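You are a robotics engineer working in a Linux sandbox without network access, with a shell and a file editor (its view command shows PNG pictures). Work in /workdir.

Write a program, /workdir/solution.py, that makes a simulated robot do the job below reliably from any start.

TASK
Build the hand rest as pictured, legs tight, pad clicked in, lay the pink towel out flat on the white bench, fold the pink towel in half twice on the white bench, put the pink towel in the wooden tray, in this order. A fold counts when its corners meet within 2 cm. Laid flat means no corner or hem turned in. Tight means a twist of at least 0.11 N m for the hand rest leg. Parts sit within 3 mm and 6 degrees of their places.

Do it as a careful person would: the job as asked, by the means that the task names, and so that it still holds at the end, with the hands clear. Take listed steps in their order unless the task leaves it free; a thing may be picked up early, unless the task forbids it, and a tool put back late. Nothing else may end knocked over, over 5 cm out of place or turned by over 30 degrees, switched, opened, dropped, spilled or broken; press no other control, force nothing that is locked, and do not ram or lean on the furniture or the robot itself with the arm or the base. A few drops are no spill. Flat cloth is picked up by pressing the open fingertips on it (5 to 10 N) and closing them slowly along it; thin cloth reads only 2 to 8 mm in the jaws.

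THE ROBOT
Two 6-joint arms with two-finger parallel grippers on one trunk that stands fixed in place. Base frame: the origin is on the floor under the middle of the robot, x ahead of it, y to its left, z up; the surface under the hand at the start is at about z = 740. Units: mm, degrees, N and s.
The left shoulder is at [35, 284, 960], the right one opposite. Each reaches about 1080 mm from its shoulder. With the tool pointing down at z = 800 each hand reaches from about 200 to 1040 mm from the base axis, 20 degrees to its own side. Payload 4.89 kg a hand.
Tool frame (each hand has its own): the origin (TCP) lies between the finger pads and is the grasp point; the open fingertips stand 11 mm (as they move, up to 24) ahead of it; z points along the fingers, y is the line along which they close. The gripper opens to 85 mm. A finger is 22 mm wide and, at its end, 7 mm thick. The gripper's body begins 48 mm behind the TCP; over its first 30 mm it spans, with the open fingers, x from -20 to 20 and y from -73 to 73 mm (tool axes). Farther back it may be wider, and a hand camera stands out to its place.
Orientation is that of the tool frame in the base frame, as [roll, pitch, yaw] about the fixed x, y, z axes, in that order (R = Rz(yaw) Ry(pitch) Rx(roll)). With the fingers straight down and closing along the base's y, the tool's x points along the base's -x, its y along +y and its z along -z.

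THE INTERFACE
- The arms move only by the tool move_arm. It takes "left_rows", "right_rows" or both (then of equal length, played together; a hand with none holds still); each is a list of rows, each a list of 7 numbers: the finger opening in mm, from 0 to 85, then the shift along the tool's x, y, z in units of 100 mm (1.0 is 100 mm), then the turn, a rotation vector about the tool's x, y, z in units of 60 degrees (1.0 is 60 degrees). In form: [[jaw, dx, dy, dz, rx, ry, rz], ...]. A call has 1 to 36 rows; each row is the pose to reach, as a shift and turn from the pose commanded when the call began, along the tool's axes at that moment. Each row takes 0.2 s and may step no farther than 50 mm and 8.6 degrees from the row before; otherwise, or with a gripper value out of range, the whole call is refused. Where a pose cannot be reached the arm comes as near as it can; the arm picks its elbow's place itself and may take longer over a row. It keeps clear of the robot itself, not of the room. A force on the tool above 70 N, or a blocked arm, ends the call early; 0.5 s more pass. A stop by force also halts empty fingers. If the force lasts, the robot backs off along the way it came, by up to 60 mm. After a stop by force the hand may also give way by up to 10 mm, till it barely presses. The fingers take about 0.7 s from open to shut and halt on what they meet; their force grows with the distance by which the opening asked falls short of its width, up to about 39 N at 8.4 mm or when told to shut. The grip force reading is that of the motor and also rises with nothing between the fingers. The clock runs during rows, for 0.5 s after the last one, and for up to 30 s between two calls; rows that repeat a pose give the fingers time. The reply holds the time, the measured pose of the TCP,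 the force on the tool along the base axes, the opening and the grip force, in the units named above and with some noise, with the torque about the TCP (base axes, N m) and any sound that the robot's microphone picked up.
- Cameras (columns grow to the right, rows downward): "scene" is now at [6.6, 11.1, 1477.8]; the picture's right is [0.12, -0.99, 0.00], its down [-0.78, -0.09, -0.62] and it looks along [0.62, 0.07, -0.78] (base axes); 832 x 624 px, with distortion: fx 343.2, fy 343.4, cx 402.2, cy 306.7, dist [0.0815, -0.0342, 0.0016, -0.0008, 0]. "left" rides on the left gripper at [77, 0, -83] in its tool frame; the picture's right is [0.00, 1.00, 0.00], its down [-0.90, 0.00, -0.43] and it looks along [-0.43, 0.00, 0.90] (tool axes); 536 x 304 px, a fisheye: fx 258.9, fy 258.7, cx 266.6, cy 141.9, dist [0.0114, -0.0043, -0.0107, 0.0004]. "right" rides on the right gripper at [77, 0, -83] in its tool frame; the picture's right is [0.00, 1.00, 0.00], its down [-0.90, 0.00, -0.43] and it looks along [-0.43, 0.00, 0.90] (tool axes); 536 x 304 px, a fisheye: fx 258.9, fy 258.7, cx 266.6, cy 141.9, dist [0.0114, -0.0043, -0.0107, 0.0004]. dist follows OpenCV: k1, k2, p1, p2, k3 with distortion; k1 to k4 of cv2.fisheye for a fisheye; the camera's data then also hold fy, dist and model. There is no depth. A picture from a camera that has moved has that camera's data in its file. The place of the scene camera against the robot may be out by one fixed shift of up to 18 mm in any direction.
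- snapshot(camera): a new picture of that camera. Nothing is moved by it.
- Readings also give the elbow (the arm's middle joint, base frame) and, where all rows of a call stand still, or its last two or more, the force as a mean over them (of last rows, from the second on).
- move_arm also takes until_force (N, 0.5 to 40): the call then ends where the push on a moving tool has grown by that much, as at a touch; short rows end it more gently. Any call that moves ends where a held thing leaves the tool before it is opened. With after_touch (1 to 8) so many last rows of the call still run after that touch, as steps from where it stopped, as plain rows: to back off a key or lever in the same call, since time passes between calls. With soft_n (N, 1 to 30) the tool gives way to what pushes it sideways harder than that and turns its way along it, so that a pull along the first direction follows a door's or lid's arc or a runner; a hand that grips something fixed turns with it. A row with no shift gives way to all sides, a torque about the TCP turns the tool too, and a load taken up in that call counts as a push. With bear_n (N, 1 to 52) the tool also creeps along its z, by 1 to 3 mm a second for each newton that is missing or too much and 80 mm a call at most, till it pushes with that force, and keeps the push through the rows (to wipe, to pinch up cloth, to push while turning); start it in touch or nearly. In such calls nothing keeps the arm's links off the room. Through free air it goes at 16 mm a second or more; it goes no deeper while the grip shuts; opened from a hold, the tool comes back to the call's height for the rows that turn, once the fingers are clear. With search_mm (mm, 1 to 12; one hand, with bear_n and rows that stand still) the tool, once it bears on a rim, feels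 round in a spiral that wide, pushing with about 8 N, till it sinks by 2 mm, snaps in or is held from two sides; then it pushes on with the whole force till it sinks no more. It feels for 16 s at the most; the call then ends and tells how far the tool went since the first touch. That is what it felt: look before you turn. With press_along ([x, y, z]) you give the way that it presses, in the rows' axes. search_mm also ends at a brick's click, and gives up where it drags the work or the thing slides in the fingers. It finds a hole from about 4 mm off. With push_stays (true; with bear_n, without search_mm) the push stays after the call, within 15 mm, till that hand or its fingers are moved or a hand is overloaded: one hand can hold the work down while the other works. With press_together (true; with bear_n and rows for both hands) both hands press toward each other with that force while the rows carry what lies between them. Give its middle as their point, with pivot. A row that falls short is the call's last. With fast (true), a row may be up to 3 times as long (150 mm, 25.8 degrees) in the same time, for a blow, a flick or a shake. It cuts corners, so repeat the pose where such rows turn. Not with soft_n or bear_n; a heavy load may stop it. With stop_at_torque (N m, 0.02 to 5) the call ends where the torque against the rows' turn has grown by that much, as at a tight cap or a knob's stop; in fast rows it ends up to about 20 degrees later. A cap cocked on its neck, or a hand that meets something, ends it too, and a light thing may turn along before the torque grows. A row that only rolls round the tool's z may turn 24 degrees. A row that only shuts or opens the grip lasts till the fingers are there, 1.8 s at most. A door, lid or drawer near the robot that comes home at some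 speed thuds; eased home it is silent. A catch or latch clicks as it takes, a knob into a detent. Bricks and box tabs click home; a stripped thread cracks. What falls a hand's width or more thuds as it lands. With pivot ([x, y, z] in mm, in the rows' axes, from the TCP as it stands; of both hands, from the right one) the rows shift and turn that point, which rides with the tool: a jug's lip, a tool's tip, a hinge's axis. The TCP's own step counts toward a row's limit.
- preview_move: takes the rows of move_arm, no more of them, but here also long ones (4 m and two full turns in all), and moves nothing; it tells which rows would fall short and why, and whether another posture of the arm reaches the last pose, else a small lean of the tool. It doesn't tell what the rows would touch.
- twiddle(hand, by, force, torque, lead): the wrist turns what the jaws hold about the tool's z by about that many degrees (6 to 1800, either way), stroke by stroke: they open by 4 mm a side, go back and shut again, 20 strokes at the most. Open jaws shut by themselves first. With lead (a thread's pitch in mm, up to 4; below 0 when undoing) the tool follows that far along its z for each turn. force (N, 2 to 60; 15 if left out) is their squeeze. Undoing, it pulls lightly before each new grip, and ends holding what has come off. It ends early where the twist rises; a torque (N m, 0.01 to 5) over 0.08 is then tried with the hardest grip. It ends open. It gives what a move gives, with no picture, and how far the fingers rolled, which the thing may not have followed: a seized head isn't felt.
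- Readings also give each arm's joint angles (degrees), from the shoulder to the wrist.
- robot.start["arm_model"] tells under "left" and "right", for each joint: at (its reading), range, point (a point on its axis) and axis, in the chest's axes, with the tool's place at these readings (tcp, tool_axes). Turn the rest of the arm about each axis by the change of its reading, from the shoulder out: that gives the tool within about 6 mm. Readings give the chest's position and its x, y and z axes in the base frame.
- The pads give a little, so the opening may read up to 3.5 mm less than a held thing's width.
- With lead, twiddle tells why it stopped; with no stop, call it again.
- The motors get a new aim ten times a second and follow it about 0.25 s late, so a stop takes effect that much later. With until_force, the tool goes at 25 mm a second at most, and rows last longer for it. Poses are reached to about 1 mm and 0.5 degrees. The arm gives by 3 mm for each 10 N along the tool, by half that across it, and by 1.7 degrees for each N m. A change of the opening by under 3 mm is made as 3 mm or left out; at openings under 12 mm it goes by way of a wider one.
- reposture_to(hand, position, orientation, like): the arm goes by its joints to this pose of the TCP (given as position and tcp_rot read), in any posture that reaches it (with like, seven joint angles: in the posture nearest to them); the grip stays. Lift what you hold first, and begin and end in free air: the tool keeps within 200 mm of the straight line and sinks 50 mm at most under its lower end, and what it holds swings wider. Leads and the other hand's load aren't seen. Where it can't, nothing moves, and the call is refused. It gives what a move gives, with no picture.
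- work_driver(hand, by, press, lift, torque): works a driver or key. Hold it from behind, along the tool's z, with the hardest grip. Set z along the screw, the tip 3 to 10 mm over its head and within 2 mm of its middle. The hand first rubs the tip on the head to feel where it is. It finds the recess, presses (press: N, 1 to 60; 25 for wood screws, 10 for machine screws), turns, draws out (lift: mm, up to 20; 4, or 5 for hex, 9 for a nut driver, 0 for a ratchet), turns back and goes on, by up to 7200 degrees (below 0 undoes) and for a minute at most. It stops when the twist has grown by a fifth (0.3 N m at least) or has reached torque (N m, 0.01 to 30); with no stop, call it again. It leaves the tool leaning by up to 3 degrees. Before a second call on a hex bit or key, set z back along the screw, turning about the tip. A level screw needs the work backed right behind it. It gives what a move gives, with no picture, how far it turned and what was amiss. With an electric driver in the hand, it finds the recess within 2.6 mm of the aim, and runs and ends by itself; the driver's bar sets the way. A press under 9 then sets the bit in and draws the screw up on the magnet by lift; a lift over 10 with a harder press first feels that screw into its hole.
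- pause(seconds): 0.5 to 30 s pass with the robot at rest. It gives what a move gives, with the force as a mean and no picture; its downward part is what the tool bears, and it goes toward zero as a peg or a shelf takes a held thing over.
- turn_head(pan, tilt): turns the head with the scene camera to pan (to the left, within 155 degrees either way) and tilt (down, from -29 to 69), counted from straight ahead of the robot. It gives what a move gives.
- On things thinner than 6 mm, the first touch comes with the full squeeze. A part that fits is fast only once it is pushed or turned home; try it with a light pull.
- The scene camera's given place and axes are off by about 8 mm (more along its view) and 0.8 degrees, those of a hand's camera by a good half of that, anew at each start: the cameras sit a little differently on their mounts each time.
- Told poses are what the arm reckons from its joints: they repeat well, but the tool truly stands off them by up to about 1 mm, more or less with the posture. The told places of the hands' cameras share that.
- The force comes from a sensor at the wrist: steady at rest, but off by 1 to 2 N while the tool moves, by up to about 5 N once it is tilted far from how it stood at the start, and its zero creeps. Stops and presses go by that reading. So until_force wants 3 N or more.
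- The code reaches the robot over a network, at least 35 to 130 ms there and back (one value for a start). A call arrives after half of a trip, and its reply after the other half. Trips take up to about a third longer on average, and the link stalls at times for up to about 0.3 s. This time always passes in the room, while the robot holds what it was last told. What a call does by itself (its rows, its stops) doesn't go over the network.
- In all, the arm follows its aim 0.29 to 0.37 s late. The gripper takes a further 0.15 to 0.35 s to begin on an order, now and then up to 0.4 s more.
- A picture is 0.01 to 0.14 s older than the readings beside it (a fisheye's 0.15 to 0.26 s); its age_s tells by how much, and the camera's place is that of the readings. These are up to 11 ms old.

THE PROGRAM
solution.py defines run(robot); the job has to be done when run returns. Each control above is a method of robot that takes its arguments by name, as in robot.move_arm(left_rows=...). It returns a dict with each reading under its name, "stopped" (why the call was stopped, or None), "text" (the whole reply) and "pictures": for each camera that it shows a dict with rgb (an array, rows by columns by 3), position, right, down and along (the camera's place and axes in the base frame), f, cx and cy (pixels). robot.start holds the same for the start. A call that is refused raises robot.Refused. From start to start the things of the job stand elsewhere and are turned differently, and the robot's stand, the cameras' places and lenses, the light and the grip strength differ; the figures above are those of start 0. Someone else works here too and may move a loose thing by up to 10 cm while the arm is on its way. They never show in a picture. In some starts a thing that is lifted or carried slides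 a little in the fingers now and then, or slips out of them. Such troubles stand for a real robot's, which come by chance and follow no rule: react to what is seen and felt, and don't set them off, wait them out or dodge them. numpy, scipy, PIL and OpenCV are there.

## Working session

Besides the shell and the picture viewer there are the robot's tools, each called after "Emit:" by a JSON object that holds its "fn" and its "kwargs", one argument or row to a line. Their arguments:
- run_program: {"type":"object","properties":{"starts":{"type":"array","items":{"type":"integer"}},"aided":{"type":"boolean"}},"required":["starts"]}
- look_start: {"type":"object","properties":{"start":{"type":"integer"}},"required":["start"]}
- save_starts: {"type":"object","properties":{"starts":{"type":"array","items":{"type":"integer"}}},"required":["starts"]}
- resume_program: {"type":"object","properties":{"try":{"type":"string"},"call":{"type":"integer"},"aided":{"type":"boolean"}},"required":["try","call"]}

Start 0 reads:
t: 0.0
left_position: [524.4, 198.8, 1023.2]
left_tcp_rot: [-180.0, 0.0, 180.0]
left_wrist_force: [0.0, 0.0, 0.0]
left_ft_torque: [0.0, 0.0, 0.0]
left_width: 85.1
left_grip_force: 0.1
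left_joint angles: [10.4, 3.1, 0.0, 104.6, 107.7, 90.0, 10.4]
left_elbow: [82.2, 409.0, 1383.9]
right_position: [655.3, -227.2, 1019.0]
right_tcp_rot: [-180.0, 0.1, 179.9]
right_wrist_force: [0.0, 0.0, 0.0]
right_ft_torque: [0.0, 0.0, 0.0]
right_width: 85.1
right_grip_force: 0.1
right_joint angles: [5.6, 18.2, 0.0, 87.0, 105.4, 90.0, 5.7]
right_elbow: [191.0, -400.0, 1364.1]
chest position: [-0.1, 0.1, 959.9]
chest axes: [[1.0, 0.0, 0.0], [0.0, 1.0, 0.0], [0.0, 0.0, 1.0]]
head pan, tilt: [6.9, 51.6]
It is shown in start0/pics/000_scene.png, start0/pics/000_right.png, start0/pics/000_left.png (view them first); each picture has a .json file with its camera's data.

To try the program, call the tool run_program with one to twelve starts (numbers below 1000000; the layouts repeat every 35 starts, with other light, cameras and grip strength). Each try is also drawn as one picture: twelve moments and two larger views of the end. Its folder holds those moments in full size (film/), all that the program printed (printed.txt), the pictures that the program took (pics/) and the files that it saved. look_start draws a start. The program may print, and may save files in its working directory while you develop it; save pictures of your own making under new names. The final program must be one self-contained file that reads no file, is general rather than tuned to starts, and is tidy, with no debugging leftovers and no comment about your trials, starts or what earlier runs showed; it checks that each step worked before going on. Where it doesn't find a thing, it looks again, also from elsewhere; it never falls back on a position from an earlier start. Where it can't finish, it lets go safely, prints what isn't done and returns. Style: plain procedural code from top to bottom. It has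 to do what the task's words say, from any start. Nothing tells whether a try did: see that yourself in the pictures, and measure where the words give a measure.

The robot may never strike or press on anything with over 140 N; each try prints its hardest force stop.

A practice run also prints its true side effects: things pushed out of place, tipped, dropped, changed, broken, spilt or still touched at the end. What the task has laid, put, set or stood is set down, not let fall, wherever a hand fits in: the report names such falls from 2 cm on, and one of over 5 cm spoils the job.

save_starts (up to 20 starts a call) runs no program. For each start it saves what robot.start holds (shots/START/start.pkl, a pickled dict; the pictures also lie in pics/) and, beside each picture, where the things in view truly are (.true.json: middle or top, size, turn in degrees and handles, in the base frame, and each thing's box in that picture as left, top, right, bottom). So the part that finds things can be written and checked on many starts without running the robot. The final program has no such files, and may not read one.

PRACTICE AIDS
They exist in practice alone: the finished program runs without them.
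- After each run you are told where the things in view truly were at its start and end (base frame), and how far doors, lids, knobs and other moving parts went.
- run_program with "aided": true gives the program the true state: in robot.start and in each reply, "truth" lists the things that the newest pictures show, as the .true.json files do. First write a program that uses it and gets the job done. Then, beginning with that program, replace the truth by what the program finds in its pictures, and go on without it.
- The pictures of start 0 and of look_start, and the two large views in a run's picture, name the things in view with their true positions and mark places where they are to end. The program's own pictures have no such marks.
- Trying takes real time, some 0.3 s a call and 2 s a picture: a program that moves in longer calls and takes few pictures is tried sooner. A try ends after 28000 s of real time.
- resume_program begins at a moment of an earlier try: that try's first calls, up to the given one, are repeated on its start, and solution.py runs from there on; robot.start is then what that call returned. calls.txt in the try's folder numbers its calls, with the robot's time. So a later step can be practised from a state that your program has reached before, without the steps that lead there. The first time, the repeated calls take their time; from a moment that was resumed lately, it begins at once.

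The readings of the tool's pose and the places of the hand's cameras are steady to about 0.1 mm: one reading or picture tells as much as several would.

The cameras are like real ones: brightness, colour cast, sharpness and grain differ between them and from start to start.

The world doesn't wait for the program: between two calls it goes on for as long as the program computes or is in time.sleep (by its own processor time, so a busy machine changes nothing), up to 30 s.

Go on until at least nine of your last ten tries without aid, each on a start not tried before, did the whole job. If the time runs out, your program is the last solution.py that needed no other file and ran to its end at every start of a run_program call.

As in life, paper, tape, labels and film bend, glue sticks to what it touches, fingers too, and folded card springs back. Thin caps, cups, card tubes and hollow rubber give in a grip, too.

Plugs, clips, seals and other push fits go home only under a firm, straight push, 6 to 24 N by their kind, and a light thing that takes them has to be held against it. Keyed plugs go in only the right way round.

```bash
cd /workdir; ls -laR . | head -60; cat start0/pics/*.json | head -200
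```

```text
.:
total 16
drwxr-xr-x  4 agent agent 4096 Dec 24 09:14 .
drwxr-xr-x 22 root  root  4096 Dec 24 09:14 ..
drwxr-xr-x  2 agent agent 4096 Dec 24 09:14 pics
drwxr-xr-x  3 agent agent 4096 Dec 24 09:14 start0

./pics:
total 8
drwxr-xr-x 2 agent agent 4096 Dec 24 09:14 .
drwxr-xr-x 4 agent agent 4096 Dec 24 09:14 ..

./start0:
total 12
drwxr-xr-x 3 agent agent 4096 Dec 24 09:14 .
drwxr-xr-x 4 agent agent 4096 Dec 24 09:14 ..
drwxr-xr-x 2 agent agent 4096 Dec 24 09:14 pics

./start0/pics:
total 1156
drwxr-xr-x 2 agent agent   4096 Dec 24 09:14 .
drwxr-xr-x 3 agent agent   4096 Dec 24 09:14 ..
-rw-r--r-- 1 agent agent    272 Jan  1  1970 000_left.json
-rw-r--r-- 1 agent agent 194729 Jan  1  1970 000_left.png
-rw-r--r-- 1 agent agent    271 Jan  1  1970 000_right.json
-rw-r--r-- 1 agent agent 206775 Jan  1  1970 000_right.png
-rw-r--r-- 1 agent agent    271 Jan  1  1970 000_scene.json
-rw-r--r-- 1 agent agent 755532 Jan  1  1970 000_scene.png
{"position": [446.9, 198.8, 1106.1], "right": [0.0004, 1.0, -0.0005], "down": [0.9024, -0.0002, 0.4308], "along": [0.4308, -0.0006, -0.9024], "f": 258.9, "cx": 266.6, "cy": 141.9, "fy": 258.7, "dist": [0.0114, -0.0043, -0.0107, 0.0004], "model": "fisheye", "age_s": 0.191}{"position": [578.0, -226.6, 1101.9], "right": [0.0019, 1.0, 0.0003], "down": [0.9021, -0.0019, 0.4317], "along": [0.4317, -0.0006, -0.9021], "f": 258.9, "cx": 266.6, "cy": 141.9, "fy": 258.7, "dist": [0.0114, -0.0043, -0.0107, 0.0004], "model": "fisheye", "age_s": 0.23}{"position": [6.6, 11.1, 1477.8], "right": [0.1196, -0.9928, 0.0], "down": [-0.7777, -0.0937, -0.6216], "along": [0.6171, 0.0743, -0.7833], "f": 343.2, "cx": 402.2, "cy": 306.7, "fy": 343.4, "dist": [0.0815, -0.0342, 0.0016, -0.0008, 0], "model": "radial", "age_s": 0.03}
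```

View /workdir/start0/pics/000_scene.png

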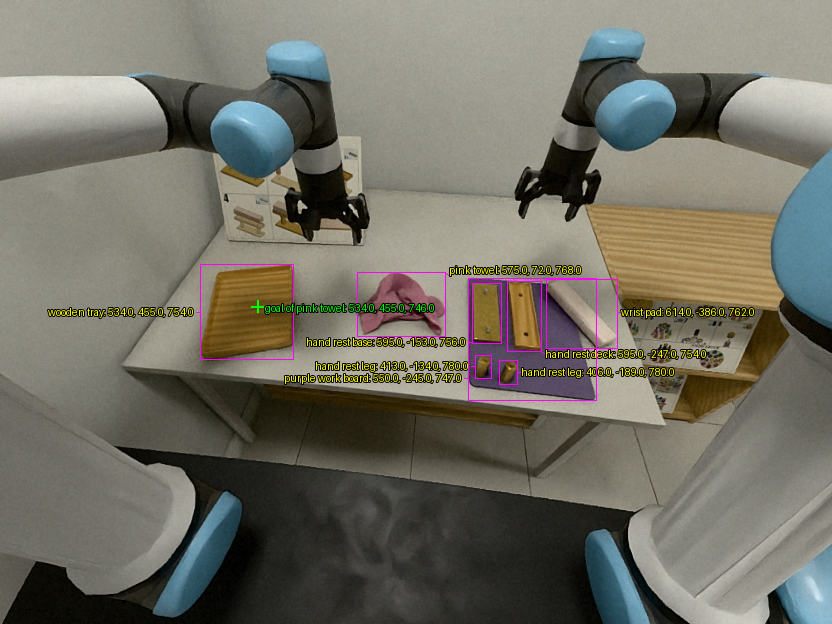

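View /workdir/start0/pics/000_right.png

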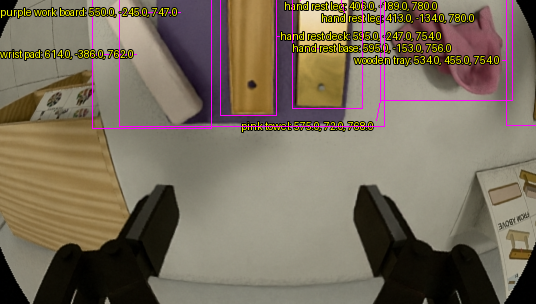

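View /workdir/start0/pics/000_left.png

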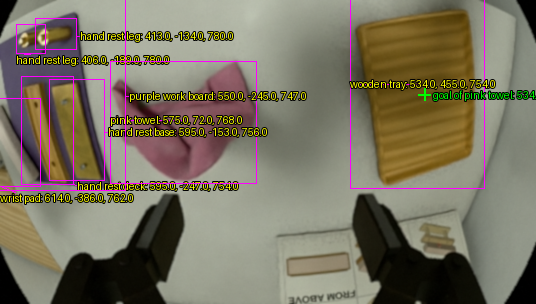

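Emit:
{"fn": "save_starts", "kwargs": {
  "starts": [0,1,2,3,4,5,6,7,8,9,10,11,12,13,14,15,16,17,18,19]
}}

```text
shots/0: start.pkl, pics/000_scene.true.json, pics/000_right.true.json, pics/000_left.true.json
shots/1: start.pkl, pics/000_scene.true.json, pics/000_right.true.json, pics/000_left.true.json
shots/2: start.pkl, pics/000_scene.true.json, pics/000_right.true.json, pics/000_left.true.json
shots/3: start.pkl, pics/000_scene.true.json, pics/000_right.true.json, pics/000_left.true.json
shots/4: start.pkl, pics/000_scene.true.json, pics/000_right.true.json, pics/000_left.true.json
shots/5: start.pkl, pics/000_scene.true.json, pics/000_right.true.json, pics/000_left.true.json
shots/6: start.pkl, pics/000_scene.true.json, pics/000_right.true.json, pics/000_left.true.json
shots/7: start.pkl, pics/000_scene.true.json, pics/000_right.true.json, pics/000_left.true.json
shots/8: start.pkl, pics/000_scene.true.json, pics/000_right.true.json, pics/000_left.true.json
shots/9: start.pkl, pics/000_scene.true.json, pics/000_right.true.json, pics/000_left.true.json
shots/10: start.pkl, pics/000_scene.true.json, pics/000_right.true.json, pics/000_left.true.json
shots/11: start.pkl, pics/000_scene.true.json, pics/000_right.true.json, pics/000_left.true.json
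shots/12: start.pkl, pics/000_scene.true.json, pics/000_right.true.json, pics/000_left.true.json
shots/13: start.pkl, pics/000_scene.true.json, pics/000_right.true.json, pics/000_left.true.json
shots/14: start.pkl, pics/000_scene.true.json, pics/000_right.true.json, pics/000_left.true.json
shots/15: start.pkl, pics/000_scene.true.json, pics/000_right.true.json, pics/000_left.true.json
shots/16: start.pkl, pics/000_scene.true.json, pics/000_right.true.json, pics/000_left.true.json
shots/17: start.pkl, pics/000_scene.true.json, pics/000_right.true.json, pics/000_left.true.json
shots/18: start.pkl, pics/000_scene.true.json, pics/000_right.true.json, pics/000_left.true.json
shots/19: start.pkl, pics/000_scene.true.json, pics/000_right.true.json, pics/000_left.true.json
```

```bash
cd /workdir; nproc; free -g; python3 -c "import cv2, scipy, numpy; print(cv2.__version__, scipy.__version__, numpy.__version__)"; python3 --version; pip list 2>/dev/null
```

```text
2
               total        used        free      shared  buff/cache   available
Mem:               3           0           3           0           0           3
Swap:              0           0           0
4.12.0 1.16.1 2.3.5
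Python 3.13.15
```

Emit:
{"fn": "save_starts", "kwargs": {
  "starts": [20,21,22,23,24,25,26,27,28,29,30,31,32,33,34]
}}

```text
shots/20: start.pkl, pics/000_scene.true.json, pics/000_right.true.json, pics/000_left.true.json
shots/21: start.pkl, pics/000_scene.true.json, pics/000_right.true.json, pics/000_left.true.json
shots/22: start.pkl, pics/000_scene.true.json, pics/000_right.true.json, pics/000_left.true.json
shots/23: start.pkl, pics/000_scene.true.json, pics/000_right.true.json, pics/000_left.true.json
shots/24: start.pkl, pics/000_scene.true.json, pics/000_right.true.json, pics/000_left.true.json
shots/25: start.pkl, pics/000_scene.true.json, pics/000_right.true.json, pics/000_left.true.json
shots/26: start.pkl, pics/000_scene.true.json, pics/000_right.true.json, pics/000_left.true.json
shots/27: start.pkl, pics/000_scene.true.json, pics/000_right.true.json, pics/000_left.true.json
shots/28: start.pkl, pics/000_scene.true.json, pics/000_right.true.json, pics/000_left.true.json
shots/29: start.pkl, pics/000_scene.true.json, pics/000_right.true.json, pics/000_left.true.json
shots/30: start.pkl, pics/000_scene.true.json, pics/000_right.true.json, pics/000_left.true.json
shots/31: start.pkl, pics/000_scene.true.json, pics/000_right.true.json, pics/000_left.true.json
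shots/32: start.pkl, pics/000_scene.true.json, pics/000_right.true.json, pics/000_left.true.json
shots/33: start.pkl, pics/000_scene.true.json, pics/000_right.true.json, pics/000_left.true.json
shots/34: start.pkl, pics/000_scene.true.json, pics/000_right.true.json, pics/000_left.true.json
```

```bash
cd /workdir; ls shots/0 shots/0/pics; cat shots/0/pics/000_scene.true.json; echo; python3 -c "
import pickle
d=pickle.load(open('shots/0/start.pkl','rb'))
for k,v in d.items():
    if k!='pictures': print(k,':',v)
for k,v in d['pictures'].items(): print(k,{a:(b if a!='rgb' else b.shape) for a,b in v.items()})
"
```

```text
shots/0:
pics
start.pkl

shots/0/pics:
000_left.json
000_left.png
000_left.true.json
000_right.json
000_right.png
000_right.true.json
000_scene.json
000_scene.png
000_scene.true.json
{"time_s": 0.0, "things": [{"name": "hand rest deck", "centre": [595.0, -247.0, 754.0], "size": [210.0, 58.0, 16.0], "yaw": 0.0, "tilt": 0, "foot_top_z": [746.0, 762.0], "box": [507, 281, 541, 351]}, {"name": "hand rest leg", "centre": [406.0, -189.0, 780.0], "size": [24.0, 24.0, 69.0], "yaw": 178.0, "tilt": 0, "foot_top_z": [746.0, 815.0], "box": [499, 360, 517, 384]}, {"name": "hand rest leg", "centre": [413.0, -134.0, 780.0], "size": [24.0, 24.0, 69.0], "yaw": 120.0, "tilt": 0, "foot_top_z": [746.0, 815.0], "box": [475, 355, 491, 378]}, {"name": "wrist pad", "centre": [614.0, -386.0, 762.0], "size": [202.0, 50.0, 32.0], "yaw": 30.0, "tilt": 5, "foot_top_z": [740.0, 784.0], "box": [546, 279, 617, 348]}, {"name": "pink towel", "centre": [575.0, 72.0, 768.0], "corners": [[490.0, 154.0, 743.0], [506.0, -35.0, 744.0], [607.0, -29.0, 759.0], [587.0, 177.0, 743.0]], "top_z": 829.0, "own_corners": [[490.0, 154.0, 743.0], [628.0, 97.0, 743.0], [506.0, -35.0, 744.0], [587.0, 177.0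, 743.0]], "lies_open": 0.2, "box": [357, 272, 445, 336]}, {"name": "white bench", "top": [745.0, 90.0, 740.0], "size": [1190.0, 790.0], "yaw": 90.0}, {"name": "wooden tray", "top": [534.0, 455.0, 746.0], "size": [188.0, 258.0], "yaw": -73.0}, {"name": "hand rest base", "centre": [595.0, -153.0, 756.0], "size": [190.0, 66.0, 21.0], "yaw": 0.0, "tilt": 0, "foot_top_z": [746.0, 767.0], "box": [472, 283, 501, 343]}, {"name": "purple work board", "centre": [550.0, -245.0, 747.0], "size": [270.0, 340.0, 14.0], "yaw": -90.0, "tilt": 0, "foot_top_z": [740.0, 754.0], "box": [468, 278, 596, 400]}, {"name": "wooden tray", "centre": [534.0, 455.0, 754.0], "size": [200.0, 270.0, 28.0], "yaw": -73.0, "tilt": 0, "foot_top_z": [740.0, 768.0], "box": [200, 264, 293, 359]}]}
stopped : None
text : t: 0.0
left_position: [524.4, 198.8, 1023.2]
left_tcp_rot: [-180.0, 0.0, 180.0]
left_wrist_force: [0.0, 0.0, 0.0]
left_ft_torque: [0.0, 0.0, 0.0]
left_width: 85.1
left_grip_force: 0.1
left_joint angles: [10.4, 3.1, 0.0, 104.6, 107.7, 90.0, 10.4]
left_elbow: [82.2, 409.0, 1383.9]
right_position: [655.3, -227.2, 1019.0]
right_tcp_rot: [-180.0, 0.1, 179.9]
right_wrist_force: [0.0, 0.0, 0.0]
right_ft_torque: [0.0, 0.0, 0.0]
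right_width: 85.1
right_grip_force: 0.1
right_joint angles: [5.6, 18.2, 0.0, 87.0, 105.4, 90.0, 5.7]
right_elbow: [191.0, -400.0, 1364.1]
chest position: [-0.1, 0.1, 959.9]
chest axes: [[1.0, 0.0, 0.0], [0.0, 1.0, 0.0], [0.0, 0.0, 1.0]]
head pan, tilt: [6.9, 51.6]
t : 0.0
left_position : [524.4, 198.8, 1023.2]
left_tcp_rot : [-180.0, 0.0, 180.0]
left_wrist_force : [0.0, 0.0, 0.0]
left_ft_torque : [0.0, 0.0, 0.0]
left_width : 85.1
left_grip_force : 0.1
left_joint angles : [10.4, 3.1, 0.0, 104.6, 107.7, 90.0, 10.4]
left_elbow : [82.2, 409.0, 1383.9]
right_position : [655.3, -227.2, 1019.0]
right_tcp_rot : [-180.0, 0.1, 179.9]
right_wrist_force : [0.0, 0.0, 0.0]
right_ft_torque : [0.0, 0.0, 0.0]
right_width : 85.1
right_grip_force : 0.1
right_joint angles : [5.6, 18.2, 0.0, 87.0, 105.4, 90.0, 5.7]
right_elbow : [191.0, -400.0, 1364.1]
chest position : [-0.1, 0.1, 959.9]
chest axes : [[1.0, 0.0, 0.0], [0.0, 1.0, 0.0], [0.0, 0.0, 1.0]]
head pan, tilt : [6.9, 51.6]
arm_model : {'left': {'at': [10.38, 3.13, 0.0, 104.57, 107.74, 90.0, 10.4], 'range': [[-170.0, 170.0], [-95.0, 112.0], [0.0, 0.0], [2.0, 164.0], [-66.0, 273.0], [-170.0, 170.0], [-175.0, 175.0]], 'point': [[60.0, 420.0, 0.0], [35.1, 284.3, 0.0], [35.1, 284.3, 0.0], [81.5, 408.9, 424.4], [448.9, 341.6, 305.2], [426.0, 216.7, 305.2], [524.4, 198.7, 205.3]], 'axis': [[0.0, 0.0, -1.0], [0.1803, 0.9836, 0.0], [0.0, 0.0, 0.0], [0.1803, 0.9836, 0.0], [-0.1803, -0.9836, 0.0], [0.9836, -0.1803, 0.0008], [-0.0008, 0.0001, 1.0]], 'slides': [False, False, False, False, False, False, False], 'tcp': [524.5, 198.7, 63.3], 'tool_axes': [[-1.0, -0.0002, -0.0008], [-0.0002, 1.0, -0.0001], [0.0008, -0.0001, -1.0]]}, 'right': {'at': [5.58, 18.19, 0.0, 87.05, 105.35, 89.97, 5.66], 'range': [[-170.0, 170.0], [-95.0, 112.0], [0.0, 0.0], [2.0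, 164.0], [-66.0, 273.0], [-170.0, 170.0], [-175.0, 175.0]], 'point': [[60.0, -420.0, 0.0], [46.6, -282.7, 0.0], [46.6, -282.7, 0.0], [191.4, -400.1, 403.7], [567.8, -363.4, 300.7], [555.5, -237.0, 300.7], [655.2, -227.2, 200.9]], 'axis': [[0.0, 0.0, 1.0], [-0.0972, 0.9953, 0.0], [0.0, 0.0, 0.0], [-0.0972, 0.9953, 0.0], [0.0972, -0.9953, 0.0], [-0.9953, -0.0972, -0.0019], [0.0018, 0.0008, -1.0]], 'slides': [False, False, False, False, False, False, False], 'tcp': [655.4, -227.1, 58.8], 'tool_axes': [[-1.0, 0.0014, -0.0018], [0.0014, 1.0, 0.0008], [0.0018, 0.0008, -1.0]]}}
scene {'position': array([   6.6,   11.1, 1477.8]), 'right': array([ 0.1196, -0.9928,  0.    ]), 'down': array([-0.7777, -0.0937, -0.6216]), 'along': array([ 0.6171,  0.0743, -0.7833]), 'f': 343.2, 'cx': 402.2, 'cy': 306.7, 'fy': 343.4, 'dist': array([ 0.0815, -0.0342,  0.0016, -0.0008,  0.    ]), 'model': 'radial', 'age_s': 0.03, 'rgb': (624, 832, 3)}
right {'position': array([ 578. , -226.6, 1101.9]), 'right': array([1.9e-03, 1.0e+00, 3.0e-04]), 'down': array([ 0.9021, -0.0019,  0.4317]), 'along': array([ 4.317e-01, -6.000e-04, -9.021e-01]), 'f': 258.9, 'cx': 266.6, 'cy': 141.9, 'fy': 258.7, 'dist': array([ 0.0114, -0.0043, -0.0107,  0.0004]), 'model': 'fisheye', 'age_s': 0.23, 'rgb': (304, 536, 3)}
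left {'position': array([ 446.9,  198.8, 1106.1]), 'right': array([ 4.e-04,  1.e+00, -5.e-04]), 'down': array([ 9.024e-01, -2.000e-04,  4.308e-01]), 'along': array([ 4.308e-01, -6.000e-04, -9.024e-01]), 'f': 258.9, 'cx': 266.6, 'cy': 141.9, 'fy': 258.7, 'dist': array([ 0.0114, -0.0043, -0.0107,  0.0004]), 'model': 'fisheye', 'age_s': 0.191, 'rgb': (304, 536, 3)}
```

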